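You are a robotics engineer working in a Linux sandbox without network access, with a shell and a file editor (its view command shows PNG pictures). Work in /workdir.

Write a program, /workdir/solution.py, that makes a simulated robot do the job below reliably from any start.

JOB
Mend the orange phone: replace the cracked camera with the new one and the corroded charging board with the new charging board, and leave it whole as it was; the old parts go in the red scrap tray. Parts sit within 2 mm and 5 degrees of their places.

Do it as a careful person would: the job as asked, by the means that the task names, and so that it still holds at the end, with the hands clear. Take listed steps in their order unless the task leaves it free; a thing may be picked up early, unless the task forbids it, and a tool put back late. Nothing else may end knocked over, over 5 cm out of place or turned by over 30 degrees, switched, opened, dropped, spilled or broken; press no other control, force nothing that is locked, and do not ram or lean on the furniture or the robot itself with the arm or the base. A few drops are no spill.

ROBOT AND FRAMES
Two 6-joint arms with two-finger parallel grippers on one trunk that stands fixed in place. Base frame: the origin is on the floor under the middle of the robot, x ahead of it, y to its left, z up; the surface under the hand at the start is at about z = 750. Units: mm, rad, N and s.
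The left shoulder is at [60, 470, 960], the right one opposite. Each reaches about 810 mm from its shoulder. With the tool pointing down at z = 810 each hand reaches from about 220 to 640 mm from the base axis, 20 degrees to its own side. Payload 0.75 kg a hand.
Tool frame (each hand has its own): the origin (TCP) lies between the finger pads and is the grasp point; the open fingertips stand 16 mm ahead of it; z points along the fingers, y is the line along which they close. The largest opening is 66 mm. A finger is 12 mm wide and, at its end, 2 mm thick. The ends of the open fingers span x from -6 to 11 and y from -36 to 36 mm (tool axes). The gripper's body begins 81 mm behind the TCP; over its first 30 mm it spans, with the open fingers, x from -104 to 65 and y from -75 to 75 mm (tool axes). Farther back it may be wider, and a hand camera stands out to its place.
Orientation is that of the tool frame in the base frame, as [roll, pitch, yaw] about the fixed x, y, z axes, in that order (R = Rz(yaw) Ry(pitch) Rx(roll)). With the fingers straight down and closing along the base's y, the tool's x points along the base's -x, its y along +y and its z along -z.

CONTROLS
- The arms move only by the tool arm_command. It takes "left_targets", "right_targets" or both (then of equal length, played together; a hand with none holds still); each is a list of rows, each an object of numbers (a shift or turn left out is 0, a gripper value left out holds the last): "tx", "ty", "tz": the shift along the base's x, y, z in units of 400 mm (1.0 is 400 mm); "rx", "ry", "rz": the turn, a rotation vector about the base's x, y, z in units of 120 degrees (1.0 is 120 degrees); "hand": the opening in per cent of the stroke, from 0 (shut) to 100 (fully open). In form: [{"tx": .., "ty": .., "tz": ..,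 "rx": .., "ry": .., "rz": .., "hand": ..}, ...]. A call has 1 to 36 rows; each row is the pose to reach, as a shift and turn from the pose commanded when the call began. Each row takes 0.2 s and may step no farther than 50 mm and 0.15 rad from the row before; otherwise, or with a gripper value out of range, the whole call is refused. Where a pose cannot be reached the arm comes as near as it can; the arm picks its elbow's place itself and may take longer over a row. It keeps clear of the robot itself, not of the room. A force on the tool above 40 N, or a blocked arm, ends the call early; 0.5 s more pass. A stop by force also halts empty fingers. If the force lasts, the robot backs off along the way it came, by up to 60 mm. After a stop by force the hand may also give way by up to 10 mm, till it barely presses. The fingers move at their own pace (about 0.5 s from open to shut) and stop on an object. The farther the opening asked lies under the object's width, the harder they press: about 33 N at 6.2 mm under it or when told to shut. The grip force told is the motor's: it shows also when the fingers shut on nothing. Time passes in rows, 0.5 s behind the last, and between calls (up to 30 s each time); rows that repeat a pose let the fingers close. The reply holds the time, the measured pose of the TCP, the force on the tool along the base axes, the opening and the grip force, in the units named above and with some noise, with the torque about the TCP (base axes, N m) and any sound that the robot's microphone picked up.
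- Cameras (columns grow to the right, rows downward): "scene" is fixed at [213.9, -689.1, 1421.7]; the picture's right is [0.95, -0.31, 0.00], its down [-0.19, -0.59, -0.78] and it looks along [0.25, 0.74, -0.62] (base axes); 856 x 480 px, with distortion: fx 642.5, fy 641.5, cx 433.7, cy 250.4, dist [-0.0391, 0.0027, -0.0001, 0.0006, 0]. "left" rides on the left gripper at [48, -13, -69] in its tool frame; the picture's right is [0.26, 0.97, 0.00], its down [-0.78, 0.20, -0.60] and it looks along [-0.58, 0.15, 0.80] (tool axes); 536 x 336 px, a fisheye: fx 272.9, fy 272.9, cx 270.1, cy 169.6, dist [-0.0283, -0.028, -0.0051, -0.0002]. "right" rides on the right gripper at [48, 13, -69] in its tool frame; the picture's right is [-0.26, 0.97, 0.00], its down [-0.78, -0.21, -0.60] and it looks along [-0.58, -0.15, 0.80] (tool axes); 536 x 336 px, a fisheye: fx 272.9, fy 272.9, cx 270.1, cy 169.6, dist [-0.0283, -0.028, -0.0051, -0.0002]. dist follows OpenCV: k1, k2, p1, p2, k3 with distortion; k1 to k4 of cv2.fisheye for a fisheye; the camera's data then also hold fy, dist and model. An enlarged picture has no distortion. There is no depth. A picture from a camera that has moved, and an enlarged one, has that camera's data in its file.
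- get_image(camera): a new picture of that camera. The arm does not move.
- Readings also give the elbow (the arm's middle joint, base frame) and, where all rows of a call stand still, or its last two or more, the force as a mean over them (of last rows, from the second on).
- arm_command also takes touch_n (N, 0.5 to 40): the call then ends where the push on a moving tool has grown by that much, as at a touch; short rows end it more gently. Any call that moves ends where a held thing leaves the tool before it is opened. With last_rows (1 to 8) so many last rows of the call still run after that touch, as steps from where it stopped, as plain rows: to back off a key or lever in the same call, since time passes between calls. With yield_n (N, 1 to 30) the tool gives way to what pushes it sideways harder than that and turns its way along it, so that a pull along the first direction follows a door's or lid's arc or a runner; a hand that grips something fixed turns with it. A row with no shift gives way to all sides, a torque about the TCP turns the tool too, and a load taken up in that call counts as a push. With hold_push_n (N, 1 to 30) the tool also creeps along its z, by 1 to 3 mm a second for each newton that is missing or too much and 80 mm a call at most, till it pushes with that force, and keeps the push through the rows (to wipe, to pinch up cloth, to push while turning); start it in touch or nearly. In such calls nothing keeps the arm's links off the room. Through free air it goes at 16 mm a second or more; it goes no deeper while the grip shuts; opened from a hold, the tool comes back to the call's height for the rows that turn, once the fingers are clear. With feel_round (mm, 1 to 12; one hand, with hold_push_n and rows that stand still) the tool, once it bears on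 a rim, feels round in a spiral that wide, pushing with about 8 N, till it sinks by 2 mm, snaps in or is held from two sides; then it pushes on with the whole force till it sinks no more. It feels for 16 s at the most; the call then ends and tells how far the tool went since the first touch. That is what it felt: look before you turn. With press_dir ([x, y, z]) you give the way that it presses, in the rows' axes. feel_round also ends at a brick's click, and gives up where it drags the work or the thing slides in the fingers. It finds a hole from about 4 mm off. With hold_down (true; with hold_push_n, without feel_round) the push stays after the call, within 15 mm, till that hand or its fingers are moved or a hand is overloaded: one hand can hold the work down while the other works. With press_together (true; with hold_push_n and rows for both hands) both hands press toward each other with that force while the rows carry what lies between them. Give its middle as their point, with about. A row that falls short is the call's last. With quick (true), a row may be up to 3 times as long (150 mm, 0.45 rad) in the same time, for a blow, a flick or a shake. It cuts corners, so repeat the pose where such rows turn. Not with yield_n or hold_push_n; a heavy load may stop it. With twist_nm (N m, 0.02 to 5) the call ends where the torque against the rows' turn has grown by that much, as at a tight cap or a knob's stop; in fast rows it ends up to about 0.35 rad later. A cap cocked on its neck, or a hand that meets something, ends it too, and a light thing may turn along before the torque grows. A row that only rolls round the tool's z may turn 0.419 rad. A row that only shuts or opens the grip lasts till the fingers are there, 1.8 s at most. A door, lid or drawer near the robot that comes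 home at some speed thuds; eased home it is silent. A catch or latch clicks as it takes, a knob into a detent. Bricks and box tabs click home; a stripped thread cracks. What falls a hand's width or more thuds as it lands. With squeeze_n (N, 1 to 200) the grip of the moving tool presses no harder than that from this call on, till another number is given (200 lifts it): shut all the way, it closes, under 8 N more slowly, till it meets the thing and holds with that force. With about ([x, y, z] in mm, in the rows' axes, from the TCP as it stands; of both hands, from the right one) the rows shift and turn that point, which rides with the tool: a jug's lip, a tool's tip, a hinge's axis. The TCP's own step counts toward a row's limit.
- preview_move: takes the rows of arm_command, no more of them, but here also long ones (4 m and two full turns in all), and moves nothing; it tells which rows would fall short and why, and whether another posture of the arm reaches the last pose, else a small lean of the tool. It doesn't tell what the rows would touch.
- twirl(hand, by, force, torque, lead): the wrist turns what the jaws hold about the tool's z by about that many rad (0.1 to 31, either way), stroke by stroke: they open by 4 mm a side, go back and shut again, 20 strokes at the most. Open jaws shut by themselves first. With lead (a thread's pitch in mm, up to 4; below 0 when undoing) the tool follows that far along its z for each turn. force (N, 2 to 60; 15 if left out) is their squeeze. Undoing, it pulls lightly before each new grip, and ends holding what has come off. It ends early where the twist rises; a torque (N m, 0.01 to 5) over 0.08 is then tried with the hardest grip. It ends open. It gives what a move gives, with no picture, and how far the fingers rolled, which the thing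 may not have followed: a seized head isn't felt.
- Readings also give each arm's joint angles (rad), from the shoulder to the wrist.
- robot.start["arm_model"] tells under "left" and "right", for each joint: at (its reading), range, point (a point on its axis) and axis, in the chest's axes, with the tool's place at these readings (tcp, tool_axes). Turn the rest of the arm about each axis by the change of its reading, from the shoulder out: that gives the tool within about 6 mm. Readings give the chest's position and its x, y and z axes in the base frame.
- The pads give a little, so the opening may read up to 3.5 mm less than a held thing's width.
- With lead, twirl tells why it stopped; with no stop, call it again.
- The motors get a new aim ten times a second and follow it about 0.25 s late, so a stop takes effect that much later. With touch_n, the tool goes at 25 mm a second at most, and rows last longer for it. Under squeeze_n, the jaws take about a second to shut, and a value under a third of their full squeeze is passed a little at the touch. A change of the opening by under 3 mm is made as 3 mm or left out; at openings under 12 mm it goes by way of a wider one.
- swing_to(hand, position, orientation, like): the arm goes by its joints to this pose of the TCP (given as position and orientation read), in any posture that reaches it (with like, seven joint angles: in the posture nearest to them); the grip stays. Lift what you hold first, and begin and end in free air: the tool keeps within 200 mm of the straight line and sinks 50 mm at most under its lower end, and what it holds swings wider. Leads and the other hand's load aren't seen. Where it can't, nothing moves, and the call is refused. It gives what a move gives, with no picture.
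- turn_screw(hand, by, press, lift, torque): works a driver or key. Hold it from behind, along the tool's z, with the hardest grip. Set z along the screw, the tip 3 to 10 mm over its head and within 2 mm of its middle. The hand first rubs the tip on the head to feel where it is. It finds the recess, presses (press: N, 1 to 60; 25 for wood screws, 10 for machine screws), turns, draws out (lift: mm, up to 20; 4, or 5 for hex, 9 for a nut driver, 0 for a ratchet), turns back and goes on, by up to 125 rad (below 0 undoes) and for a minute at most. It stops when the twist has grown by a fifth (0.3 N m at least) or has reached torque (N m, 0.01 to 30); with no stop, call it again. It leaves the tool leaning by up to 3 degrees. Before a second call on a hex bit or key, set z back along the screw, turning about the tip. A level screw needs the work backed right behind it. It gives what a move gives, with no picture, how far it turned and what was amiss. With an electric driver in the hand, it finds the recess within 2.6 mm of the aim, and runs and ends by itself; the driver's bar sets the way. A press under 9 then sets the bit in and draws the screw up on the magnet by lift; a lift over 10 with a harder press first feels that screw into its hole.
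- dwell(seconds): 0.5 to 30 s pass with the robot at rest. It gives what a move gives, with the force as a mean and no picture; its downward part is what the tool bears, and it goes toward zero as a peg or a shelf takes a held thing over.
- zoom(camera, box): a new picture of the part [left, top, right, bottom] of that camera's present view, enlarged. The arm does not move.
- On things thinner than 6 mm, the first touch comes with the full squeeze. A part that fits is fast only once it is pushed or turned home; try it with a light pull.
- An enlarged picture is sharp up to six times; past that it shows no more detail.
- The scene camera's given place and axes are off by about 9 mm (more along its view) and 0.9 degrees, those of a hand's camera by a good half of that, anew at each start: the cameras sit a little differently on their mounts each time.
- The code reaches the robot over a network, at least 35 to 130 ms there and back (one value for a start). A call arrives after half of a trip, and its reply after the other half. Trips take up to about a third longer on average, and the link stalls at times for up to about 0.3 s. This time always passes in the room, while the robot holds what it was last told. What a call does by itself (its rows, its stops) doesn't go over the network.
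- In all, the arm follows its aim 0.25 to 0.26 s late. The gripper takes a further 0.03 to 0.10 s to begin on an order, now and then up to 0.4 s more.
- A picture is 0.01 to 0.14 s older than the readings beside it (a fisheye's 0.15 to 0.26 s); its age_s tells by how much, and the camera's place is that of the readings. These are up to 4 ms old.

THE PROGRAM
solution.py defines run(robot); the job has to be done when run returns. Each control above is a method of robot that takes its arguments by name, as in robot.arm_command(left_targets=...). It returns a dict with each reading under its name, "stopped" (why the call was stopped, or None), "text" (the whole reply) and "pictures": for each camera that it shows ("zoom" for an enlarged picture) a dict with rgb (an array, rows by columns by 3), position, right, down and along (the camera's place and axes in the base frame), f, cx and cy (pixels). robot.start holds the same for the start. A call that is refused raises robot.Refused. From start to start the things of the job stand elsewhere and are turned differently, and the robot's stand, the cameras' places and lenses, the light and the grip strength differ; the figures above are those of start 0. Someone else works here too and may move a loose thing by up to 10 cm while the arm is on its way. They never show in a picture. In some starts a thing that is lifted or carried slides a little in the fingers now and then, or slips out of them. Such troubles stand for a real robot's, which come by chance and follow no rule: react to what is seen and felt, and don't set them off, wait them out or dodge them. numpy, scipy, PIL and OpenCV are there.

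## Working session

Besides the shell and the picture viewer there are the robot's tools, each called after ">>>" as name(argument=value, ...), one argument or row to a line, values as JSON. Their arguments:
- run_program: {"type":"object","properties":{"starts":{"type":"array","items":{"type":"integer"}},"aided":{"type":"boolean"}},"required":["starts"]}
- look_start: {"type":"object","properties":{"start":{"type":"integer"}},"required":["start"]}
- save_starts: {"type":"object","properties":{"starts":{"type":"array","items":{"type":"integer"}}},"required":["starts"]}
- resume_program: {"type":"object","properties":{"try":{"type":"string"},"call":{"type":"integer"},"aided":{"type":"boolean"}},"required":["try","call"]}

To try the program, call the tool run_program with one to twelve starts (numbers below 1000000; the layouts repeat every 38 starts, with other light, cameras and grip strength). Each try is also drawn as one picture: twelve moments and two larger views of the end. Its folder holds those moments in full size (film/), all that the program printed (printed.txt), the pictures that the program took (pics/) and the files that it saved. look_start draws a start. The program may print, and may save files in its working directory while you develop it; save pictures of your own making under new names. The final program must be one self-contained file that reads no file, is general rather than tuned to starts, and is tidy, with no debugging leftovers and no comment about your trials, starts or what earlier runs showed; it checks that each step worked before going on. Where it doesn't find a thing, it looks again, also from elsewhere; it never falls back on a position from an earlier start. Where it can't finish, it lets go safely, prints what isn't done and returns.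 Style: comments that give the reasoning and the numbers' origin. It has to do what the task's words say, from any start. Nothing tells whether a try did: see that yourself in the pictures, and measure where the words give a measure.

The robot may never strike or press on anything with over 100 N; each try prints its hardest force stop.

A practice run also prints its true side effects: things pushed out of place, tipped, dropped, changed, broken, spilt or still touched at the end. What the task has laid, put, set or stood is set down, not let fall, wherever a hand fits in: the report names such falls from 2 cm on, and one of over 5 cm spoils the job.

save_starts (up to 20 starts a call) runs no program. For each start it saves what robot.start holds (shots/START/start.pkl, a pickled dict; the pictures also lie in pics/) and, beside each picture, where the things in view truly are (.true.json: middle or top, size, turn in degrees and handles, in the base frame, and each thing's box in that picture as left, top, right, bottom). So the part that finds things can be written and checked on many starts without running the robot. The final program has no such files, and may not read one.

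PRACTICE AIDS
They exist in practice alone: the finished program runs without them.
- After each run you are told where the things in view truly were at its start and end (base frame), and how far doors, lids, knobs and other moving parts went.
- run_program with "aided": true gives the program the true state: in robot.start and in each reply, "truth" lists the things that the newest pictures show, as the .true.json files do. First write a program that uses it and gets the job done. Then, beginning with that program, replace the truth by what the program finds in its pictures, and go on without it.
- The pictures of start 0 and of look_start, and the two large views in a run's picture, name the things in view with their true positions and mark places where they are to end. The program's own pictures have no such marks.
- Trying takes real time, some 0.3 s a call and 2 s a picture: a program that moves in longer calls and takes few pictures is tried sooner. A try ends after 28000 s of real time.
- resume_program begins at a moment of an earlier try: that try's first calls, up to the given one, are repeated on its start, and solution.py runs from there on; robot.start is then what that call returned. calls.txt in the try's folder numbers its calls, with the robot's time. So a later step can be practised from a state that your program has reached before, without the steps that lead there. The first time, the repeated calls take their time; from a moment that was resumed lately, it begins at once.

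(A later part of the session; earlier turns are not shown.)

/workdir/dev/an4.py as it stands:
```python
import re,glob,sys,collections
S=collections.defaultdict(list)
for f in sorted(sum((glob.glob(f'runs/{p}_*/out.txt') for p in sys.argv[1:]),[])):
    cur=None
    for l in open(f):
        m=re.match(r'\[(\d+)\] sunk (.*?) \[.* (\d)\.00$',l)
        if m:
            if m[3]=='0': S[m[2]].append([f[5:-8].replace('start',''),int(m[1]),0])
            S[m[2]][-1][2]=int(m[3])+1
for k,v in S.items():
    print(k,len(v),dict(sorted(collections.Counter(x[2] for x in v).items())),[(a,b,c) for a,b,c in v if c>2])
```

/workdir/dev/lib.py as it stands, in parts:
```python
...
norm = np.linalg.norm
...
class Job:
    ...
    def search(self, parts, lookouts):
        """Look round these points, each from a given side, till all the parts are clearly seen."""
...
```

>>> run_program(
  starts=[115,117,152,153,154,155,156,157,158,163,164,165],
  aided=true,
)

```text
start 115: the program ran to its end; ended at 1031 s after 661 calls; force stops 0; side effects: none; picture: runs/033_start115/film.png
truly, at the start (base frame, mm): phone chassis middle [500.0, -144.0, 782.0], turned -90.0 degrees; new camera middle [451.0, 1.0, 764.0], turned -90.0 degrees; new charging board middle [389.0, 1.0, 763.0], turned -90.0 degrees; phone back middle [500.0, -144.0, 786.0], turned -90.0 degrees; cracked camera middle [551.0, -127.0, 786.0], turned -90.0 degrees; red scrap tray top [565.0, -16.0, 754.0], turned 78.0 degrees; battery cell middle [375.0, -405.0, 763.0], turned -90.0 degrees; battery cell middle [375.0, -439.0, 763.0], turned -90.0 degrees; contact plate middle [490.0, -450.0, 762.0], turned -90.0 degrees; battery cell middle [375.0, -473.0, 763.0], turned -90.0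 degrees; battery cell middle [375.0, -507.0, 763.0], turned -90.0 degrees; cell spacer middle [595.0, -450.0, 760.0], turned -90.0 degrees; battery cell middle [375.0, -541.0, 763.0], turned -90.0 degrees; battery cell middle [375.0, -575.0, 763.0], turned -90.0 degrees; cleaning caddy middle [500.0, 197.0, 761.0], turned -90.0 degrees; scrap tray middle [565.0, -16.0, 760.0], turned 78.0 degrees
truly, at the end (base frame, mm): phone chassis middle [500.0, -144.0, 782.0], turned -90.0 degrees; new camera middle [551.0, -127.0, 786.0], turned -90.0 degrees; new charging board middle [478.0, -144.0, 785.0], turned -90.0 degrees; mainboard cover middle [546.0, -144.0, 786.0], turned -90.0 degrees; phone back middle [500.0, -144.0, 786.0], turned -90.0 degrees; cracked camera middle [529.0, -32.0, 757.0], turned -48.0 degrees; corroded charging board middle [575.0, -9.0, 756.0], turned -60.0 degrees; red scrap tray top [565.0, -16.0, 754.0], turned 78.0 degrees; battery cell middle [375.0, -405.0, 763.0], turned -90.0 degrees; battery cell middle [375.0, -439.0, 763.0], turned -90.0 degrees; battery cell middle [375.0, -473.0, 763.0], turned -90.0 degrees; battery cell middle [375.0, -507.0, 763.0], turned -90.0 degrees; contact plate middle [490.0, -450.0, 762.0], turned -90.0 degrees; cleaning caddy middle [500.0, 197.0, 761.0], turned -90.0 degrees; battery cell middle [375.0, -541.0, 763.0], turned -90.0 degrees; polishing cloth middle [487.0, 489.0, 769.0], its own corners [[448.0, 489.0, 751.0], [506.0, 413.0, 751.0], [430.0, 514.0, 776.0], [505.0, 609.0, 751.0]], 23% lying open
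Trying again: the new camera does not click in
Trying again: the fingers have missed the new camera
Trying again: the fingers have missed the new camera
The phone is mended.

start 117: the program ran to its end; ended at 936 s after 598 calls; force stops 0; side effects: none; picture: runs/033_start117/film.png
truly, at the start (base frame, mm): phone chassis middle [500.0, -94.0, 782.0], turned -90.0 degrees; new camera middle [451.0, 51.0, 764.0], turned -90.0 degrees; new charging board middle [389.0, 51.0, 763.0], turned -90.0 degrees; phone back middle [500.0, -94.0, 786.0], turned -90.0 degrees; red scrap tray top [590.0, 43.0, 754.0], turned -172.0 degrees; battery cell middle [375.0, -355.0, 763.0], turned -90.0 degrees; battery cell middle [375.0, -389.0, 763.0], turned -90.0 degrees; battery cell middle [375.0, -423.0, 763.0], turned -90.0 degrees; contact plate middle [490.0, -400.0, 762.0], turned -90.0 degrees; battery cell middle [375.0, -457.0, 763.0], turned -90.0 degrees; cleaning caddy middle [500.0, 247.0, 761.0], turned -90.0 degrees; scrap tray middle [590.0, 43.0, 760.0], turned -172.0 degrees; battery cell middle [375.0, -491.0, 763.0], turned -90.0 degrees; cell spacer middle [595.0, -400.0, 760.0], turned -90.0 degrees; battery cell middle [375.0, -525.0, 763.0], turned -90.0 degrees
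truly, at the end (base frame, mm): phone chassis middle [500.0, -94.0, 782.0], turned -90.0 degrees; new camera middle [551.0, -77.0, 786.0], turned -90.0 degrees; new charging board middle [478.0, -94.0, 785.0], turned -90.0 degrees; phone back middle [500.0, -94.0, 786.0], turned -90.0 degrees; cracked camera middle [565.0, 66.0, 757.0], turned -120.0 degrees; corroded charging board middle [601.0, 26.0, 756.0], turned -135.0 degrees; red scrap tray top [590.0, 43.0, 754.0], turned -172.0 degrees; battery cell middle [375.0, -355.0, 763.0], turned -90.0 degrees; battery cell middle [375.0, -389.0, 763.0], turned -90.0 degrees; battery cell middle [375.0, -423.0, 763.0], turned -90.0 degrees; battery cell middle [375.0, -457.0, 763.0], turned -90.0 degrees; battery cell middle [375.0, -491.0, 763.0], turned -90.0 degrees; contact plate middle [490.0, -400.0, 762.0], turned -90.0 degrees; cleaning caddy middle [500.0, 247.0, 761.0], turned -90.0 degrees; battery cell middle [375.0, -525.0, 763.0], turned -90.0 degrees; polishing cloth middle [487.0, 539.0, 769.0], its own corners [[448.0, 539.0, 751.0], [506.0, 463.0, 751.0], [430.0, 564.0, 776.0], [505.0, 659.0, 751.0]], 23% lying open
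The phone is mended.

start 152: the program ran to its end; ended at 948 s after 600 calls; force stops 0; side effects: none; picture: runs/033_start152/film.png
truly, at the start (base frame, mm): phone chassis middle [450.0, -94.0, 782.0], turned -90.0 degrees; new camera middle [401.0, 51.0, 764.0], turned -90.0 degrees; new charging board middle [339.0, 51.0, 763.0], turned -90.0 degrees; phone back middle [450.0, -94.0, 786.0], turned -90.0 degrees; red scrap tray top [520.0, 51.0, 754.0], turned -90.0 degrees; battery cell middle [325.0, -355.0, 763.0], turned -90.0 degrees; cleaning caddy middle [450.0, 247.0, 761.0], turned -90.0 degrees; battery cell middle [325.0, -389.0, 763.0], turned -90.0 degrees; scrap tray middle [520.0, 51.0, 760.0], turned -90.0 degrees; contact plate middle [440.0, -400.0, 762.0], turned -90.0 degrees; battery cell middle [325.0, -423.0, 763.0], turned -90.0 degrees; battery cell middle [325.0, -457.0, 763.0], turned -90.0 degrees; cell spacer middle [545.0, -400.0, 760.0], turned -90.0 degrees; leaflet middle [707.0, -112.0, 883.0], turned -86.0 degrees; battery cell middle [325.0, -491.0, 763.0], turned -90.0 degrees; battery cell middle [325.0, -525.0, 763.0], turned -90.0 degrees
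truly, at the end (base frame, mm): phone chassis middle [450.0, -94.0, 782.0], turned -90.0 degrees; new charging board middle [428.0, -94.0, 785.0], turned -90.0 degrees; phone back middle [450.0, -94.0, 786.0], turned -90.0 degrees; cracked camera middle [491.0, 35.0, 757.0], turned -45.0 degrees; corroded charging board middle [531.0, 47.0, 756.0], turned -135.0 degrees; red scrap tray top [520.0, 51.0, 754.0], turned -90.0 degrees; battery cell middle [325.0, -355.0, 763.0], turned -90.0 degrees; battery cell middle [325.0, -389.0, 763.0], turned -90.0 degrees; battery cell middle [325.0, -423.0, 763.0], turned -90.0 degrees; battery cell middle [325.0, -457.0, 763.0], turned -90.0 degrees; contact plate middle [440.0, -400.0, 762.0], turned -90.0 degrees; cleaning caddy middle [450.0, 247.0, 761.0], turned -90.0 degrees; battery cell middle [325.0, -491.0, 763.0], turned -90.0 degrees; battery cell middle [325.0, -525.0, 763.0], turned -90.0 degrees; cell spacer middle [545.0, -400.0, 760.0], turned -90.0 degrees; polishing cloth middle [437.0, 539.0, 769.0], its own corners [[398.0, 539.0, 751.0], [456.0, 463.0, 751.0], [380.0, 564.0, 776.0], [455.0, 659.0, 751.0]], 23% lying open
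Trying again: the new charging board does not click in
The phone is mended.

start 153: the program ran to its end; ended at 774 s after 485 calls; force stops 0; side effects: none; picture: runs/033_start153/film.png
truly, at the start (base frame, mm): phone chassis middle [500.0, -144.0, 782.0], turned -90.0 degrees; new camera middle [451.0, 1.0, 764.0], turned -90.0 degrees; new charging board middle [389.0, 1.0, 763.0], turned -90.0 degrees; phone back middle [500.0, -144.0, 786.0], turned -90.0 degrees; red scrap tray top [565.0, -16.0, 754.0], turned 78.0 degrees; cleaning caddy middle [500.0, 197.0, 761.0], turned -90.0 degrees; scrap tray middle [565.0, -16.0, 760.0], turned 78.0 degrees; battery cell middle [375.0, -405.0, 763.0], turned -90.0 degrees; battery cell middle [375.0, -439.0, 763.0], turned -90.0 degrees; battery cell middle [375.0, -473.0, 763.0], turned -90.0 degrees; battery cell middle [375.0, -507.0, 763.0], turned -90.0 degrees; contact plate middle [490.0, -450.0, 762.0], turned -90.0 degrees; battery cell middle [375.0, -541.0, 763.0], turned -90.0 degrees
truly, at the end (base frame, mm): phone chassis middle [500.0, -144.0, 782.0], turned -90.0 degrees; new camera middle [551.0, -127.0, 786.0], turned -90.0 degrees; new charging board middle [478.0, -144.0, 785.0], turned -90.0 degrees; mainboard cover middle [546.0, -144.0, 786.0], turned -90.0 degrees; phone back middle [500.0, -144.0, 786.0], turned -90.0 degrees; cracked camera middle [531.0, -31.0, 757.0], turned -45.0 degrees; corroded charging board middle [576.0, -10.0, 756.0], turned -60.0 degrees; red scrap tray top [565.0, -16.0, 754.0], turned 78.0 degrees; battery cell middle [375.0, -405.0, 763.0], turned -90.0 degrees; battery cell middle [375.0, -439.0, 763.0], turned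 -90.0 degrees; battery cell middle [375.0, -473.0, 763.0], turned -90.0 degrees; battery cell middle [375.0, -507.0, 763.0], turned -90.0 degrees; contact plate middle [490.0, -450.0, 762.0], turned -90.0 degrees; cleaning caddy middle [500.0, 197.0, 761.0], turned -90.0 degrees; battery cell middle [375.0, -541.0, 763.0], turned -90.0 degrees; polishing cloth middle [487.0, 489.0, 769.0], its own corners [[448.0, 489.0, 751.0], [506.0, 413.0, 751.0], [430.0, 514.0, 776.0], [505.0, 609.0, 751.0]], 23% lying open
The phone is mended.

start 154: the program ran to its end; ended at 823 s after 522 calls; force stops 0; side effects: none; picture: runs/033_start154/film.png
truly, at the start (base frame, mm): phone chassis middle [450.0, -94.0, 782.0], turned -90.0 degrees; new camera middle [401.0, 51.0, 764.0], turned -90.0 degrees; new charging board middle [339.0, 51.0, 763.0], turned -90.0 degrees; phone back middle [450.0, -94.0, 786.0], turned -90.0 degrees; red scrap tray top [520.0, 51.0, 754.0], turned -90.0 degrees; battery cell middle [325.0, -355.0, 763.0], turned -90.0 degrees; scrap tray middle [520.0, 51.0, 760.0], turned -90.0 degrees; cleaning caddy middle [450.0, 247.0, 761.0], turned -90.0 degrees; battery cell middle [325.0, -389.0, 763.0], turned -90.0 degrees; battery cell middle [325.0, -423.0, 763.0], turned -90.0 degrees; contact plate middle [440.0, -400.0, 762.0], turned -90.0 degrees; battery cell middle [325.0, -457.0, 763.0], turned -90.0 degrees; battery cell middle [325.0, -491.0, 763.0], turned -90.0 degrees; cell spacer middle [545.0, -400.0, 760.0], turned -90.0 degrees; battery cell middle [325.0, -525.0, 763.0], turned -90.0 degrees
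truly, at the end (base frame, mm): phone chassis middle [450.0, -94.0, 782.0], turned -90.0 degrees; new camera middle [501.0, -77.0, 786.0], turned -90.0 degrees; new charging board middle [428.0, -94.0, 785.0], turned -90.0 degrees; phone back middle [450.0, -94.0, 786.0], turned -90.0 degrees; cracked camera middle [490.0, 32.0, 757.0], turned -45.0 degrees; corroded charging board middle [529.0, 47.0, 756.0], turned -134.0 degrees; red scrap tray top [520.0, 51.0, 754.0], turned -90.0 degrees; battery cell middle [325.0, -355.0, 763.0], turned -90.0 degrees; battery cell middle [325.0, -389.0, 763.0], turned -90.0 degrees; battery cell middle [325.0, -423.0, 763.0], turned -90.0 degrees; battery cell middle [325.0, -457.0, 763.0], turned -90.0 degrees; contact plate middle [440.0, -400.0, 762.0], turned -90.0 degrees; cleaning caddy middle [450.0, 247.0, 761.0], turned -90.0 degrees; battery cell middle [325.0, -491.0, 763.0], turned -90.0 degrees; battery cell middle [325.0, -525.0, 763.0], turned -90.0 degrees; cell spacer middle [545.0, -400.0, 760.0], turned -90.0 degrees
The phone is mended.

start 155: the program ran to its end; ended at 1037 s after 639 calls; force stops 0; side effects: none; picture: runs/033_start155/film.png
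truly, at the start (base frame, mm): phone chassis middle [500.0, -94.0, 782.0], turned -90.0 degrees; new camera middle [451.0, 51.0, 764.0], turned -90.0 degrees; new charging board middle [389.0, 51.0, 763.0], turned -90.0 degrees; phone back middle [500.0, -94.0, 786.0], turned -90.0 degrees; cracked camera middle [551.0, -77.0, 786.0], turned -90.0 degrees; red scrap tray top [590.0, 43.0, 754.0], turned -172.0 degrees; battery cell middle [375.0, -355.0, 763.0], turned -90.0 degrees; battery cell middle [375.0, -389.0, 763.0], turned -90.0 degrees; battery cell middle [375.0, -423.0, 763.0], turned -90.0 degrees; cleaning caddy middle [500.0, 247.0, 761.0], turned -90.0 degrees; contact plate middle [490.0, -400.0, 762.0], turned -90.0 degrees; battery cell middle [375.0, -457.0, 763.0], turned -90.0 degrees; scrap tray middle [590.0, 43.0, 760.0], turned -172.0 degrees; battery cell middle [375.0, -491.0, 763.0], turned -90.0 degrees
truly, at the end (base frame, mm): phone chassis middle [500.0, -94.0, 782.0], turned -90.0 degrees; new camera middle [551.0, -77.0, 786.0], turned -90.0 degrees; new charging board middle [478.0, -94.0, 785.0], turned -91.0 degrees; phone back middle [500.0, -94.0, 786.0], turned -90.0 degrees; cracked camera middle [567.0, 71.0, 757.0], turned -135.0 degrees; corroded charging board middle [600.0, 28.0, 756.0], turned -134.0 degrees; red scrap tray top [590.0, 43.0, 754.0], turned -172.0 degrees; battery cell middle [375.0, -355.0, 763.0], turned -90.0 degrees; battery cell middle [375.0, -389.0, 763.0], turned -90.0 degrees; battery cell middle [375.0, -423.0, 763.0], turned -90.0 degrees; battery cell middle [375.0, -457.0, 763.0], turned -90.0 degrees; battery cell middle [375.0, -491.0, 763.0], turned -90.0 degrees; contact plate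 middle [490.0, -400.0, 762.0], turned -90.0 degrees; cleaning caddy middle [500.0, 247.0, 761.0], turned -90.0 degrees; battery cell middle [375.0, -525.0, 763.0], turned -90.0 degrees; polishing cloth middle [487.0, 539.0, 769.0], its own corners [[447.0, 539.0, 751.0], [506.0, 463.0, 751.0], [430.0, 564.0, 776.0], [504.0, 659.0, 751.0]], 23% lying open
Trying again: the mainboard cover is not where it was
The phone is mended.

start 156: the program ran to its end; ended at 961 s after 571 calls; force stops 0; side effects: none; picture: runs/033_start156/film.png
truly, at the start (base frame, mm): phone chassis middle [450.0, -194.0, 782.0], turned -90.0 degrees; new camera middle [401.0, -49.0, 764.0], turned -90.0 degrees; new charging board middle [339.0, -49.0, 763.0], turned -90.0 degrees; phone back middle [450.0, -194.0, 786.0], turned -90.0 degrees; red scrap tray top [520.0, -49.0, 754.0], turned -90.0 degrees; scrap tray middle [520.0, -49.0, 760.0], turned -90.0 degrees; cleaning caddy middle [450.0, 147.0, 761.0], turned -90.0 degrees; battery cell middle [325.0, -455.0, 763.0], turned -90.0 degrees; battery cell middle [325.0, -489.0, 763.0], turned -90.0 degrees; battery cell middle [325.0, -523.0, 763.0], turned -90.0 degrees; contact plate middle [440.0, -500.0, 762.0], turned -90.0 degrees; battery cell middle [325.0, -557.0, 763.0], turned -90.0 degrees; battery cell middle [325.0, -591.0, 763.0], turned -90.0 degrees; battery cell middle [325.0, -625.0, 763.0], turned -90.0 degrees; cell spacer middle [545.0, -500.0, 760.0], turned -90.0 degrees; leaflet middle [712.0, -216.0, 883.0], turned -88.0 degrees
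truly, at the end (base frame, mm): phone chassis middle [450.0, -194.0, 782.0], turned -90.0 degrees; new camera middle [501.0, -177.0, 786.0], turned -90.0 degrees; new charging board middle [428.0, -194.0, 785.0], turned -90.0 degrees; phone back middle [450.0, -194.0, 786.0], turned -90.0 degrees; cracked camera middle [484.0, -69.0, 757.0], turned -60.0 degrees; corroded charging board middle [525.0, -39.0, 756.0], turned -61.0 degrees; red scrap tray top [520.0, -49.0, 754.0], turned -90.0 degrees; battery cell middle [325.0, -455.0, 763.0], turned -90.0 degrees; polishing cloth middle [437.0, 439.0, 769.0], its own corners [[398.0, 439.0, 751.0], [456.0, 363.0, 751.0], [380.0, 464.0, 776.0], [455.0, 559.0, 751.0]], 23% lying open; battery cell middle [325.0, -489.0, 763.0], turned -90.0 degrees; battery cell middle [325.0, -523.0, 763.0], turned -90.0 degrees; cleaning caddy middle [450.0, 147.0, 761.0], turned -90.0 degrees; contact plate middle [440.0, -500.0, 762.0], turned -90.0 degrees; battery cell middle [325.0, -557.0, 763.0], turned -90.0 degrees; battery cell middle [325.0, -591.0, 763.0], turned -90.0 degrees; cell spacer middle [545.0, -500.0, 760.0], turned -90.0 degrees
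Trying again: stopped in row 7 (right hand): the held thing left the tool; the commanded pose is now the measured one
Trying again: the phone back has come to rest on something
Trying again: stopped in row 5 (right hand): the held thing left the tool; the commanded pose is now the measured one
Trying again: the battery is not where it was
The phone is mended.

start 157: the program ran to its end; ended at 724 s after 456 calls; force stops 0; side effects: none; picture: runs/033_start157/film.png
truly, at the start (base frame, mm): phone chassis middle [450.0, -194.0, 782.0], turned -90.0 degrees; new camera middle [401.0, -49.0, 764.0], turned -90.0 degrees; new charging board middle [339.0, -47.0, 763.0], turned -88.0 degrees; phone back middle [450.0, -194.0, 786.0], turned -90.0 degrees; cracked camera middle [501.0, -177.0, 786.0], turned -90.0 degrees; red scrap tray top [549.0, -87.0, 754.0], turned -125.0 degrees; cleaning caddy middle [450.0, 147.0, 761.0], turned -90.0 degrees; battery cell middle [325.0, -455.0, 763.0], turned -90.0 degrees; contact plate middle [440.0, -500.0, 762.0], turned -90.0 degrees; battery cell middle [325.0, -489.0, 763.0], turned -90.0 degrees; scrap tray middle [549.0, -87.0, 760.0], turned -125.0 degrees; cell spacer middle [545.0, -500.0, 760.0], turned -90.0 degrees; battery cell middle [325.0, -523.0, 763.0], turned -90.0 degrees; battery cell middle [325.0, -557.0, 763.0], turned -90.0 degrees; battery cell middle [325.0, -591.0, 763.0], turned -90.0 degrees; leaflet middle [756.0, -212.0, 883.0], turned -89.0 degrees
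truly, at the end (base frame, mm): phone chassis middle [450.0, -194.0, 782.0], turned -90.0 degrees; new camera middle [501.0, -177.0, 786.0], turned -90.0 degrees; new charging board middle [428.0, -194.0, 785.0], turned -90.0 degrees; phone back middle [450.0, -194.0, 786.0], turned -90.0 degrees; cracked camera middle [523.0, -103.0, 757.0], turned -60.0 degrees; corroded charging board middle [570.0, -101.0, 756.0], turned -30.0 degrees; red scrap tray top [549.0, -87.0, 754.0], turned -125.0 degrees; battery cell middle [325.0, -455.0, 763.0], turned -90.0 degrees; polishing cloth middle [437.0, 439.0, 769.0], its own corners [[398.0, 439.0, 751.0], [456.0, 363.0, 751.0], [380.0, 464.0, 776.0], [455.0, 559.0, 751.0]], 23% lying open; battery cell middle [325.0, -489.0, 763.0], turned -90.0 degrees; battery cell middle [325.0, -523.0, 763.0], turned -90.0 degrees; cleaning caddy middle [450.0, 147.0, 761.0], turned -90.0 degrees; contact plate middle [440.0, -500.0, 762.0], turned -90.0 degrees; battery cell middle [325.0, -557.0, 763.0], turned -90.0 degrees; battery cell middle [325.0, -591.0, 763.0], turned -90.0 degrees; cell spacer middle [545.0, -500.0, 760.0], turned -90.0 degrees
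The phone is mended.

start 158: the program ran to its end; ended at 738 s after 479 calls; force stops 0; side effects: none; picture: runs/033_start158/film.png
truly, at the start (base frame, mm): phone chassis middle [450.0, -194.0, 782.0], turned -90.0 degrees; new camera middle [401.0, -49.0, 764.0], turned -90.0 degrees; new charging board middle [339.0, -49.0, 763.0], turned -90.0 degrees; phone back middle [450.0, -194.0, 786.0], turned -90.0 degrees; cleaning caddy middle [450.0, 147.0, 761.0], turned -90.0 degrees; battery cell middle [325.0, -455.0, 763.0], turned -90.0 degrees; battery cell middle [325.0, -489.0, 763.0], turned -90.0 degrees; contact plate middle [440.0, -500.0, 762.0], turned -90.0 degrees; battery cell middle [325.0, -523.0, 763.0], turned -90.0 degrees; scrap tray middle [549.0, -90.0, 760.0], turned -129.0 degrees; battery cell middle [325.0, -557.0, 763.0], turned -90.0 degrees; battery cell middle [325.0, -591.0, 763.0], turned -90.0 degrees; cell spacer middle [545.0, -500.0, 760.0], turned -90.0 degrees; battery cell middle [325.0, -625.0, 763.0], turned -90.0 degrees; power bank foot middle [465.0, -665.0, 762.0], turned -90.0 degrees; metal sleeve middle [325.0, -735.0, 786.0], turned -90.0 degrees
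truly, at the end (base frame, mm): phone chassis middle [450.0, -194.0, 782.0], turned -90.0 degrees; new camera middle [501.0, -177.0, 786.0], turned -90.0 degrees; new charging board middle [428.0, -194.0, 785.0], turned -90.0 degrees; phone back middle [450.0, -194.0, 786.0], turned -90.0 degrees; cracked camera middle [529.0, -106.0, 757.0], turned -60.0 degrees; corroded charging board middle [554.0, -75.0, 756.0], turned -104.0 degrees; red scrap tray top [549.0, -90.0, 754.0], turned -129.0 degrees; battery cell middle [325.0, -455.0, 763.0], turned -90.0 degrees; battery cell middle [325.0, -489.0, 763.0], turned -90.0 degrees; polishing cloth middle [437.0, 439.0, 769.0], its own corners [[398.0, 439.0, 751.0], [456.0, 363.0, 751.0], [380.0, 464.0, 776.0], [455.0, 559.0, 751.0]], 23% lying open; battery cell middle [325.0, -523.0, 763.0], turned -90.0 degrees; cleaning caddy middle [450.0, 147.0, 761.0], turned -90.0 degrees; contact plate middle [440.0, -500.0, 762.0], turned -90.0 degrees; battery cell middle [325.0, -557.0, 763.0], turned -90.0 degrees; battery cell middle [325.0, -591.0, 763.0], turned -90.0 degrees; cell spacer middle [545.0, -500.0, 760.0], turned -90.0 degrees
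The phone is mended.

start 163: the program ran to its end; ended at 781 s after 491 calls; force stops 0; side effects: none; picture: runs/033_start163/film.png
truly, at the start (base frame, mm): phone chassis middle [450.0, -144.0, 782.0], turned -90.0 degrees; new camera middle [401.0, 1.0, 764.0], turned -90.0 degrees; new charging board middle [338.0, 0.0, 763.0], turned -87.0 degrees; phone back middle [450.0, -144.0, 786.0], turned -90.0 degrees; red scrap tray top [520.0, 1.0, 754.0], turned -90.0 degrees; cleaning caddy middle [450.0, 197.0, 761.0], turned -90.0 degrees; scrap tray middle [520.0, 1.0, 760.0], turned -90.0 degrees; battery cell middle [325.0, -405.0, 763.0], turned -90.0 degrees; battery cell middle [325.0, -439.0, 763.0], turned -90.0 degrees; contact plate middle [440.0, -450.0, 762.0], turned -90.0 degrees; battery cell middle [325.0, -473.0, 763.0], turned -90.0 degrees; battery cell middle [325.0, -507.0, 763.0], turned -90.0 degrees; cell spacer middle [545.0, -450.0, 760.0], turned -90.0 degrees; battery cell middle [325.0, -541.0, 763.0], turned -90.0 degrees; battery cell middle [325.0, -575.0, 763.0], turned -90.0 degrees; power bank foot middle [465.0, -615.0, 762.0], turned -90.0 degrees
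truly, at the end (base frame, mm): phone chassis middle [450.0, -144.0, 782.0], turned -90.0 degrees; new camera middle [501.0, -127.0, 786.0], turned -90.0 degrees; new charging board middle [428.0, -144.0, 785.0], turned -90.0 degrees; phone back middle [450.0, -144.0, 786.0], turned -90.0 degrees; cracked camera middle [485.0, -19.0, 757.0], turned -60.0 degrees; corroded charging board middle [535.0, 6.0, 756.0], turned -46.0 degrees; red scrap tray top [520.0, 1.0, 754.0], turned -90.0 degrees; battery cell middle [325.0, -405.0, 763.0], turned -90.0 degrees; battery cell middle [325.0, -439.0, 763.0], turned -90.0 degrees; battery cell middle [325.0, -473.0, 763.0], turned -90.0 degrees; cleaning caddy middle [450.0, 197.0, 761.0], turned -90.0 degrees; contact plate middle [440.0, -450.0, 762.0], turned -90.0 degrees; battery cell middle [325.0, -507.0, 763.0], turned -90.0 degrees; polishing cloth middle [437.0, 489.0, 769.0], its own corners [[398.0, 489.0, 751.0], [456.0, 413.0, 751.0], [380.0, 514.0, 776.0], [455.0, 609.0, 751.0]], 23% lying open; battery cell middle [325.0, -541.0, 763.0], turned -90.0 degrees; battery cell middle [325.0, -575.0, 763.0], turned -90.0 degrees
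The phone is mended.

start 164: the program ran to its end; ended at 797 s after 523 calls; force stops 0; side effects: none; picture: runs/033_start164/film.png
truly, at the start (base frame, mm): phone chassis middle [500.0, -144.0, 782.0], turned -90.0 degrees; new camera middle [451.0, 1.0, 764.0], turned -90.0 degrees; new charging board middle [389.0, 1.0, 763.0], turned -90.0 degrees; phone back middle [500.0, -144.0, 786.0], turned -90.0 degrees; red scrap tray top [570.0, 1.0, 754.0], turned -90.0 degrees; battery cell middle [375.0, -405.0, 763.0], turned -90.0 degrees; battery cell middle [375.0, -439.0, 763.0], turned -90.0 degrees; battery cell middle [375.0, -473.0, 763.0], turned -90.0 degrees; contact plate middle [490.0, -450.0, 762.0], turned -90.0 degrees; battery cell middle [375.0, -507.0, 763.0], turned -90.0 degrees; cleaning caddy middle [500.0, 197.0, 761.0], turned -90.0 degrees; battery cell middle [375.0, -541.0, 763.0], turned -90.0 degrees; scrap tray middle [570.0, 1.0, 760.0], turned -90.0 degrees; cell spacer middle [595.0, -450.0, 760.0], turned -90.0 degrees; battery cell middle [375.0, -575.0, 763.0], turned -90.0 degrees; power bank foot middle [515.0, -615.0, 762.0], turned -90.0 degrees
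truly, at the end (base frame, mm): phone chassis middle [500.0, -144.0, 782.0], turned -90.0 degrees; new camera middle [551.0, -127.0, 786.0], turned -90.0 degrees; new charging board middle [478.0, -144.0, 785.0], turned -90.0 degrees; phone back middle [500.0, -144.0, 786.0], turned -89.0 degrees; cracked camera middle [535.0, -18.0, 757.0], turned -45.0 degrees; corroded charging board middle [575.0, -2.0, 756.0], turned -135.0 degrees; red scrap tray top [570.0, 1.0, 754.0], turned -90.0 degrees; battery cell middle [375.0, -405.0, 763.0], turned -90.0 degrees; battery cell middle [375.0, -439.0, 763.0], turned -90.0 degrees; battery cell middle [375.0, -473.0, 763.0], turned -90.0 degrees; battery cell middle [375.0, -507.0, 763.0], turned -90.0 degrees; contact plate middle [490.0, -450.0, 762.0], turned -90.0 degrees; cleaning caddy middle [500.0, 197.0, 761.0], turned -90.0 degrees; battery cell middle [375.0, -541.0, 763.0], turned -90.0 degrees; polishing cloth middle [487.0, 489.0, 769.0], its own corners [[448.0, 489.0, 751.0], [506.0, 413.0, 751.0], [430.0, 514.0, 776.0], [505.0, 609.0, 751.0]], 23% lying open; battery cell middle [375.0, -575.0, 763.0], turned -90.0 degrees
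The phone is mended.

start 165: the program ran to its end; ended at 990 s after 601 calls; force stops 0; side effects: none; picture: runs/033_start165/film.png
truly, at the start (base frame, mm): phone chassis middle [500.0, -144.0, 782.0], turned -90.0 degrees; new camera middle [451.0, 1.0, 764.0], turned -90.0 degrees; new charging board middle [389.0, 1.0, 763.0], turned -90.0 degrees; phone back middle [500.0, -144.0, 786.0], turned -90.0 degrees; red scrap tray top [570.0, 1.0, 754.0], turned -90.0 degrees; battery cell middle [375.0, -405.0, 763.0], turned -90.0 degrees; battery cell middle [375.0, -439.0, 763.0], turned -90.0 degrees; battery cell middle [375.0, -473.0, 763.0], turned -90.0 degrees; contact plate middle [490.0, -450.0, 762.0], turned -90.0 degrees; battery cell middle [375.0, -507.0, 763.0], turned -90.0 degrees; battery cell middle [375.0, -541.0, 763.0], turned -90.0 degrees; cell spacer middle [595.0, -450.0, 760.0], turned -90.0 degrees; battery cell middle [375.0, -575.0, 763.0], turned -90.0 degrees; cleaning caddy middle [500.0, 197.0, 761.0], turned -90.0 degrees; scrap tray middle [570.0, 1.0, 760.0], turned -90.0 degrees; power bank foot middle [515.0, -615.0, 762.0], turned -90.0 degrees
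truly, at the end (base frame, mm): new camera middle [551.0, -127.0, 786.0], turned -91.0 degrees; new charging board middle [478.0, -144.0, 785.0], turned -90.0 degrees; phone back middle [500.0, -144.0, 786.0], turned -90.0 degrees; cracked camera middle [535.0, -18.0, 757.0], turned -60.0 degrees; corroded charging board middle [559.0, -3.0, 756.0], turned -135.0 degrees; red scrap tray top [570.0, 1.0, 754.0], turned -90.0 degrees; battery cell middle [375.0, -405.0, 763.0], turned -90.0 degrees; battery cell middle [375.0, -439.0, 763.0], turned -90.0 degrees; battery cell middle [375.0, -473.0, 763.0], turned -90.0 degrees; battery cell middle [375.0, -507.0, 763.0], turned -90.0 degrees; cleaning caddy middle [500.0, 197.0, 761.0], turned -90.0 degrees; contact plate middle [490.0, -450.0, 762.0], turned -90.0 degrees; battery cell middle [375.0, -541.0, 763.0], turned -90.0 degrees; polishing cloth middle [487.0, 489.0, 769.0], its own corners [[448.0, 489.0, 751.0], [506.0, 413.0, 751.0], [430.0, 514.0, 776.0], [505.0, 609.0, 751.0]], 23% lying open; battery cell middle [375.0, -575.0, 763.0], turned -90.0 degrees; cell spacer middle [595.0, -450.0, 760.0], turned -90.0 degrees
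Trying again: the corroded charging board has come to rest on something
Trying again: the battery is not where it was
The phone is mended.
```

```bash
cd /workdir; python3 dev/an4.py 033 | tail -8; a=$(grep "STEP 7" runs/033_start115/out.txt | sed 's/\].*//; s/\[//'); b=$(grep "STEP 6" runs/033_start115/out.txt | sed 's/\].*//; s/\[//'); awk -F'[][]' -v a=$a -v b=$b '$2>=a && $2<=b' runs/033_start115/out.txt | grep -v "located\|spot " | cut -c1-190
```

```text
new camera 13 {1: 12, 6: 1} [('033_115', 218, 6)]
new charging board 13 {1: 12, 2: 1} []
mainboard cover 12 {1: 12} []
speaker housing 12 {1: 12} []
battery 12 {1: 12} []
phone back 12 {1: 12} []
[189] see cracked camera [ 29.97 112.61   4.  ] yaw 45.3 tilt 0.0 |true [ 30. 113.   4.] 45 0 0.87
[189] ==== STEP 7 new camera in the phone real 545
[189] PLAN in the phone right grip [51. 17.] 0 lean 12 new camera [51.  17.  32.7] yaw 0.0 tilt 0.0 off [0. 0. 0.]  2.8
[193] see new camera [-47.84 144.32   8.71] yaw 1.1 tilt 3.5 |true [-49. 145.  11.] 0 0 0.92
[196] see new camera [-47.56 144.18   8.74] yaw 1.1 tilt 3.4 |true [-49. 145.  11.] 0 0 0.87
[198]       settle 1 [-0.04  0.05  0.6 ] [-0.07  0.03 -0.19]
[199]    down [0.53 0.56 1.2 ] [ 0.34 -0.23  0.25]
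[200]       settle 1 [-0.43 -0.38  0.43] [-0.06  0.16 -0.24]
[201] gripped 11.2 [0.41 0.2  0.79]
[203] load new camera [-48.02 144.33  11.25] yaw 1.3 tilt 3.2 |true [-49. 145.  12.] 1 1 0.86 [-0.52 -0.06  1.59 -0.23 -0.03  0.07]
[207] load new camera [-48.2  143.6   21.91] yaw 1.1 tilt 2.8 |true [-49. 144.  23.] 1 1 0.87 [-0.1   0.01  0.15 -0.23 -0.12  0.02]
[210] load new camera [50.62 17.97 43.78] yaw -0.3 tilt 0.5 off [-0.38  0.97 11.08] |true [50. 18. 45.] -1 2 0.81 [-0.04 -0.02  0.03 -0.17  0.14  0.02]
[213]       settle 2 [ 0.01 -0.28 -0.01] [0.09 0.12 0.09]
[215] load new camera [50.83 17.13 39.78] yaw -0.0 tilt 0.2 off [-0.17  0.13  7.08] |true [50. 17. 41.] 0 2 0.83 [-0.03 -0.    0.04 -0.14  0.04  0.01]
[217]       settle 1 [0.01 0.16 0.9 ] [ 0.17  0.07 -0.  ]
[218] sunk new camera [52.02 17.63 34.41] yaw 0.0 tilt 0.4 off [1.02 0.63 1.71] |true [50. 17. 41.] 0 2 0.00
[219] bear 5 [ 0.02 -0.22 -0.1 ] [9.3 5.9 7.8]
[220] bear 9 [ 0.13 -0.33 -0.09] [ 3.2  3.  11.9]
[221] bear 14 [ 0.14 -0.56 -0.09] [ 5.3  3.3 15.5]
[222] bear 20 [ 0.28 -1.2  -0.07] [ 7.6  4.4 19.9]
[225] load new camera [51.88 17.56 34.73] yaw -0.9 tilt 1.4 off [0.88 0.56 2.03] |true [51. 18. 36.] -1 2 0.86 [-0.06  0.    0.11 -0.09 -0.    0.01]
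[228] load new camera [51.18 17.42 45.51] yaw -0.0 tilt 0.2 off [ 0.18  0.42 12.81] |true [50. 18. 47.] 0 2 0.80 [ 0.05 -0.   -0.09 -0.06  0.08  0.01]
[230]       settle 1 [-0.49  0.19  0.91] [ 0.12  0.01 -0.09]
[232] load new camera [51.38 16.7  38.96] yaw 0.2 tilt 0.2 off [ 0.38 -0.3   6.26] |true [51. 17. 40.] 0 2 0.82 [-0.02  0.01 -0.   -0.05  0.04  0.  ]
[234]       settle 1 [ 0.26 -0.13  0.42] [-0.01 -0.08  0.01]
[235] sunk new camera [51.58 17.42 34.48] yaw 0.0 tilt 0.3 off [0.58 0.42 1.78] |true [51. 17. 40.] 0 2 1.00
[236] bear 5 [ 0.02 -0.32  0.  ] [ 1.5 -0.3  7.2]
[237] bear 9 [ 0.13 -0.33 -0.1 ] [-1.6 -1.9 12.4]
[238] bear 14 [ 0.25 -0.55 -0.21] [ 5.6  2.8 16.3]
[239] bear 20 [ 0.49 -1.   -0.2 ] [ 2.5 -1.5 18. ]
[242] load new camera [51.71 17.37 35.39] yaw -1.0 tilt 1.4 off [0.71 0.37 2.69] |true [51. 17. 37.] -1 3 0.84 [-0.04 -0.    0.1  -0.   -0.1   0.  ]
[245] load new camera [50.65 16.32 42.93] yaw -0.2 tilt 0.2 off [-0.35 -0.68 10.23] |true [50. 16. 44.] 0 2 0.80 [ 0.02 -0.   -0.07 -0.01  0.06  0.  ]
[247]       settle 1 [-0.37  0.1   1.05] [-0.04  0.23  0.03]
[249] load new camera [52.37 16.81 38.54] yaw -0.1 tilt 0.1 off [ 1.37 -0.19  5.84] |true [52. 17. 40.] 0 2 0.82 [-0.03  0.01  0.02 -0.03  0.09  0.  ]
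[250]       settle 0 [-0.29  0.09  0.65] [ 0.01 -0.19  0.08]
[251] sunk new camera [52.75 17.27 34.76] yaw -0.1 tilt 0.2 off [1.75 0.27 2.06] |true [52. 17. 40.] 0 2 2.00
[252] bear 5 [ 0.01 -0.21 -0.2 ] [1.8 0.5 5.6]
[253] bear 9 [-0.08 -0.32 -0.19] [10.5  8.  12. ]
[254] bear 14 [ 0.05 -0.55 -0.2 ] [ 4.2  2.2 14.3]
[255] bear 20 [ 0.09 -0.8  -0.31] [-4.3 -4.8 19.1]
[258] load new camera [52.75 17.7  35.8 ] yaw -0.8 tilt 1.7 off [1.75 0.7  3.1 ] |true [53. 18. 37.] -1 3 0.84 [-0.02  0.01  0.01  0.01  0.11 -0.  ]
[261] load new camera [51.08 16.72 41.8 ] yaw -0.1 tilt 0.2 off [ 0.08 -0.28  9.1 ] |true [50. 17. 43.] 0 2 0.81 [ 0.01 -0.01 -0.01  0.01 -0.01 -0.  ]
[262]       settle 0 [-0.1  -0.6  -0.01] [-0.16  0.06 -0.09]
[264] load new camera [50.35 17.62 39.75] yaw 0.2 tilt 0.1 off [-0.65  0.62  7.05] |true [50. 18. 41.] 0 1 0.82 [-0.   -0.    0.    0.02 -0.03 -0.  ]
[269]       settle 4 [0.   0.28 0.23] [-0.41 -0.19  0.04]
[270] sunk new camera [50.92 16.82 34.56] yaw -0.2 tilt 0.4 off [-0.08 -0.18  1.86] |true [50. 18. 41.] 0 1 3.00
[271] bear 5 [ 0.11 -0.12 -0.09] [-2.1 -3.8  6.7]
[272] bear 9 [ 0.12 -0.32 -0.19] [ 7.1  5.  11.6]
[273] bear 14 [ 0.25 -0.56 -0.18] [-3.1 -2.8 14. ]
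[274] bear 20 [ 0.69 -0.71 -0.09] [ 1.8 -1.9 19.6]
[277] load new camera [51.67 17.36 36.44] yaw -1.1 tilt 2.0 off [0.67 0.36 3.74] |true [52. 18. 39.] -1 3 0.84 [ 0.03 -0.01 -0.01  0.04  0.06 -0.  ]
[280] load new camera [50.85 16.62 42.91] yaw -0.1 tilt 0.1 off [-0.15 -0.38 10.21] |true [50. 17. 44.] 0 2 0.80 [-0.02 -0.    0.01  0.03 -0.07 -0.  ]
[286]       settle 5 [0.83 0.07 0.8 ] [ 0.04 -0.22  0.04]
[288] load new camera [50.15 17.72 38.95] yaw -0.0 tilt 0.1 off [-0.85  0.72  6.25] |true [49. 18. 40.] 0 2 0.83 [-0.02  0.02  0.03  0.02 -0.08 -0.  ]
[297]       settle 8 [-0.05 -0.15 -0.07] [0.07 0.01 0.07]
[298] sunk new camera [51.99 18.38 34.57] yaw -0.1 tilt 0.1 off [0.99 1.38 1.87] |true [49. 18. 40.] 0 2 4.00
[299] bear 5 [ 0.02 -0.22 -0.19] [9.7 6.3 7. ]
[300] bear 9 [ 0.05 -0.35 -0.2 ] [-5.  -3.4  9.3]
[301] bear 14 [ 0.08 -0.57 -0.42] [-2.1 -2.8 14.1]
[302] bear 20 [ 0.21 -1.22 -0.52] [-4.5 -4.9 18.7]
[305] load new camera [51.43 18.27 34.4 ] yaw -1.3 tilt 1.8 off [0.43 1.27 1.7 ] |true [51. 18. 35.] -2 3 0.84 [-0.11 -0.01  0.23  0.05 -0.23 -0.  ]
[308] load new camera [50.4  16.79 42.76] yaw -0.2 tilt 0.5 off [-0.6  -0.21 10.06] |true [50. 17. 44.] 0 2 0.78 [ 0.06 -0.01 -0.16  0.06  0.19 -0.  ]
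[309]       settle 0 [0.6  0.02 0.14] [ 0.14  0.07 -0.23]
[311] load new camera [50.68 16.18 39.24] yaw 0.2 tilt 0.2 off [-0.32 -0.82  6.54] |true [50. 16. 40.] 0 2 0.81 [ 0.03  0.02 -0.06  0.05  0.08 -0.  ]
[320]       settle 8 [ 0.27  0.   -0.26] [-0.11 -0.19 -0.08]
[321] sunk new camera [51.67 17.01 34.57] yaw -0.0 tilt 0.2 off [0.67 0.01 1.87] |true [50. 16. 40.] 0 2 5.00
[322] bear 5 [ 0.02 -0.22 -0.2 ] [-1.7 -2.6  6.9]
[323] bear 9 [ 0.13 -0.33 -0.29] [ 6.1  4.3 13.5]
[324] bear 14 [ 0.46 -0.67 -0.2 ] [ 3.   0.  15.7]
[325] bear 20 [ 0.7  -0.92 -0.2 ] [ 1.2 -1.7 19.5]
[328] load new camera [52.15 17.12 34.92] yaw -1.0 tilt 1.8 off [1.15 0.12 2.22] |true [52. 17. 36.] -1 3 0.81 [-0.14 -0.01  0.23  0.06 -0.11 -0.  ]
[329] MISHAP the new camera does not click in
[334] load new camera [51.03 17.17 49.17] yaw -0.2 tilt 0.5 |true [50. 17. 51.] 0 2 0.72 [-0.   -0.04 -0.06  0.05  0.23 -0.  ]
[337] load new camera [-30.75  89.75  25.19] yaw 30.4 tilt 0.3 |true [-31.  90.  27.] 30 1 0.68 [-0.06 -0.02  0.09 -0.02  0.14  0.  ]
[338]       settle 0 [-0.2  -0.88  0.4 ] [-0.15  0.19 -0.28]
[339] laid 0.5003736134358903
[343] see new camera [-30.59  90.94  -0.01] yaw 29.9 tilt 0.0 |true [-30.  91.   0.] 30 0 0.90
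[343] PLAN in the phone right grip [51. 17.] 0 lean 12 new camera [51.  17.  32.7] yaw 0.0 tilt 0.0 off [0. 0. 0.]  3.4
[347] see new camera [-30.48  90.92  -0.02] yaw 30.1 tilt 0.0 |true [-30.  91.   0.] 30 0 0.94
[350] see new camera [-30.55  90.99  -0.03] yaw 30.1 tilt 0.0 |true [-30.  91.   0.] 30 0 0.86
[351]       settle 0 [0.67 0.19 0.46] [ 0.04 -0.01  0.25]
[352]    down [-0.11  0.5   2.76] [ 0.31 -0.31 -0.24]
[355] see new camera [-30.65  90.83  -0.05] yaw 29.9 tilt 0.0 |true [-30.  91.   0.] 30 0 0.83
[357]       settle 1 [0.14 0.19 0.98] [ 0.19 -0.24 -0.17]
[358]    down [ 0.1  -0.11  0.71] [-0.05  0.07  0.16]
[358]       settle 0 [-0.1   0.11 -0.71] [ 0.05 -0.07 -0.16]
[359] gripped 4.1 [0.11 0.78 1.61]
[359] MISHAP the fingers have missed the new camera
[370] inspected new camera [-29.83  91.93  -0.2 ] yaw 122.2 tilt 1.3 |true [-30.  92.   0.] 32 0 0.97
[370] PLAN in the phone right grip [51. 17.] 0 lean 12 new camera [51.  17.  32.7] yaw 0.0 tilt 0.0 off [0. 0. 0.]  4.9
[374] see new camera [-29.82  91.59  -0.01] yaw 31.8 tilt 0.0 |true [-30.  92.   0.] 32 0 0.88
[377] see new camera [-29.96  91.7   -0.02] yaw 32.1 tilt 0.0 |true [-30.  92.   0.] 32 0 0.86
[378]       settle 0 [ 0.7  -0.19  0.73] [ 0.19  0.04 -0.18]
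[379]    down [0.01 0.71 0.79] [ 0.22 -0.32  0.2 ]
[379]       settle 0 [-0.01 -0.71 -0.79] [-0.22  0.32 -0.2 ]
[380] gripped 3.7 [0.79 1.39 1.43]
[380] MISHAP the fingers have missed the new camera
[391] inspected new camera [-28.77  94.23  -0.22] yaw -147.0 tilt 1.1 |true [-29.  94.   0.] 33 0 0.97
[391] PLAN in the phone right grip [51. 17.] 0 lean 12 new camera [51.  17.  32.7] yaw 0.0 tilt 0.0 off [0. 0. 0.]  6.4
[395] see new camera [-28.83  93.85  -0.01] yaw 32.7 tilt 0.0 |true [-29.  94.   0.] 33 0 0.89
[398] see new camera [-28.96  94.01  -0.02] yaw 33.2 tilt 0.0 |true [-29.  94.   0.] 33 0 0.88
[400]       settle 1 [ 0.31 -0.13 -0.73] [-0.17 -0.01  0.02]
[401]    down [1.09 1.47 2.95] [ 0.51 -0.38  0.09]
[404] see new camera [-29.5   93.86  -0.04] yaw 33.1 tilt 0.0 |true [-29.  94.   0.] 33 0 0.72
[408]       settle 3 [ 0.04  0.   -0.67] [ 0.11  0.04 -0.15]
[409]    down [-0.05  0.33  0.45] [-0.02 -0.11  0.31]
[409]       settle 0 [ 0.05 -0.33 -0.45] [ 0.02  0.11 -0.31]
[410] gripped 10.9 [-0.11 -0.19 -0.8 ]
[412] load new camera [-28.64  94.76  -0.29] yaw 33.3 tilt 0.3 |true [-29.  95.   0.] 33 0 0.85 [ 1.51  0.04 -0.19  0.02  0.   -0.01]
[416] load new camera [-27.66  95.8   14.24] yaw 33.4 tilt 0.5 |true [-28.  96.  15.] 33 0 0.82 [-0.02 -0.01  0.12 -0.    0.26 -0.  ]
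[419] load new camera [51.18 16.41 43.37] yaw -0.4 tilt 0.4 off [ 0.18 -0.59 10.67] |true [51. 16. 44.] 0 1 0.75 [-0.03  0.02 -0.1   0.03 -0.32 -0.01]
[420]       settle 0 [-0.51 -0.13 -0.62] [-0.05  0.17  0.17]
[422] load new camera [51.71 17.21 39.99] yaw -0.2 tilt 0.5 off [0.71 0.21 7.29] |true [52. 17. 41.] 0 0 0.77 [ 0.1   0.01 -0.1   0.04 -0.19 -0.  ]
[424]       settle 1 [-0.26 -0.28 -0.07] [-0.06 -0.09  0.17]
[425] sunk new camera [51.39 17.88 33.38] yaw -0.3 tilt 0.2 off [0.39 0.88 0.68] |true [52. 17. 41.] 0 0 0.00
[426]    TEXT ['heard: snap']
[426] bear 5 [-0.28 -1.12 -1.31] [-3.3 -3.1  4.5]
[430] see new camera [50.95 16.96 32.7 ] yaw -0.4 tilt 0.0 off [-0.05 -0.04  0.  ] |true [51. 17. 33.] 0 0 0.74
[430] ==== STEP 6 corroded charging board in the scrap tray real 955
[430] PLAN in the scrap tray right grip [-48.   0.] 0 lean 24 corroded charging board [ 74.56 133.34   4.07] yaw 30.0 tilt 0.0  9.2
```

```bash
cd /workdir && grep "new camera" runs/033_start115/out.txt | awk -F'[][]' '$2<60' | cut -c1-170 | tail -12; cat > /tmp/c.py <<'E'
import glob,re,sys
import numpy as np
rows=[]
for f in sorted(glob.glob('/workdir/runs/0*/out.txt')):
    if int(f.split('/')[3][:3])<19: continue
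    for l in open(f):
        m=re.search(r'inspected (new camera|new charging board) \[(.*?)\] yaw (\S+) tilt (\S+) .*true \[(.*?)\] (\S+) (\S+) (\S+)',l)
        if m:
            e=np.array(m.group(2).split(),float); t=np.array(m.group(5).split(),float)
            if np.linalg.norm(e[:2]-t[:2])<5 and float(m.group(8))>0.72 and t[2]==11: rows.append((m.group(1),e[2]-11,float(m.group(4)),float(m.group(8)),f.split('/')[3],l.split()[0]))
for n in ('new camera','new charging board'):
    z=np.array([r[1] for r in rows if r[0]==n]); print(n,len(z),z.mean().round(2),z.std().round(2),np.sort(z)[[0,1,2,3,4,-3,-2,-1]])
print([r for r in rows if abs(r[1])>1.2])
E
python3 /tmp/c.py
```

```text
[39] spot new camera [-41.6  133.4   10.94] yaw -89.5 tilt 0.1 |true [-49. 145.  11.] 0 0 0.20 0.40
[39] inspected new camera [-50.25 144.43  12.17] yaw 90.4 tilt 0.9 |true [-49. 145.  11.] 0 0 0.68
[47] spot new camera [-48.3  145.06  11.38] yaw -89.9 tilt 0.7 |true [-49. 145.  11.] 0 0 0.88 0.68
[47] spot new camera [-47.46 146.76  10.19] yaw -179.8 tilt 0.3 |true [-49. 145.  11.] 0 0 0.51 0.46
[47] spot new camera [-55.95 145.34  10.01] yaw 179.1 tilt 0.2 |true [-49. 145.  11.] 0 0 0.44 0.41
[47] spot new camera [-65.94 145.21  11.71] yaw -179.7 tilt 0.3 |true [-49. 145.  11.] 0 0 0.33 0.39
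[47] spot new camera [-45.17 134.9   10.93] yaw -121.0 tilt 0.0 |true [-49. 145.  11.] 0 0 0.14 0.29
[47] spot new camera [-49.66 143.97  11.83] yaw 89.8 tilt 0.2 |true [-49. 145.  11.] 0 0 0.96 0.64
[47] spot new camera [-65.46 140.2   11.33] yaw -179.6 tilt 0.1 |true [-49. 145.  11.] 0 0 0.31 0.49
[47] spot new camera [-49.3  140.52  10.75] yaw 0.3 tilt 0.0 |true [-49. 145.  11.] 0 0 0.40 0.47
[47] spot new camera [-65.45 140.23  11.28] yaw 90.3 tilt 0.1 |true [-49. 145.  11.] 0 0 0.31 0.47
[47] inspected new camera [-48.72 145.76   8.75] yaw 89.7 tilt 3.5 |true [-49. 145.  11.] 0 0 0.74
new camera 70 0.11 0.35 [-2.25 -0.46 -0.34 -0.27 -0.19  0.46  0.47  1.12]
new charging board 69 0.03 0.22 [-0.41 -0.27 -0.17 -0.16 -0.12  0.26  0.31  1.58]
[('new charging board', np.float64(1.58), 2.5, 0.83, '029_start54', '[45]'), ('new camera', np.float64(-2.25), 3.5, 0.74, '033_start115', '[47]')]
```

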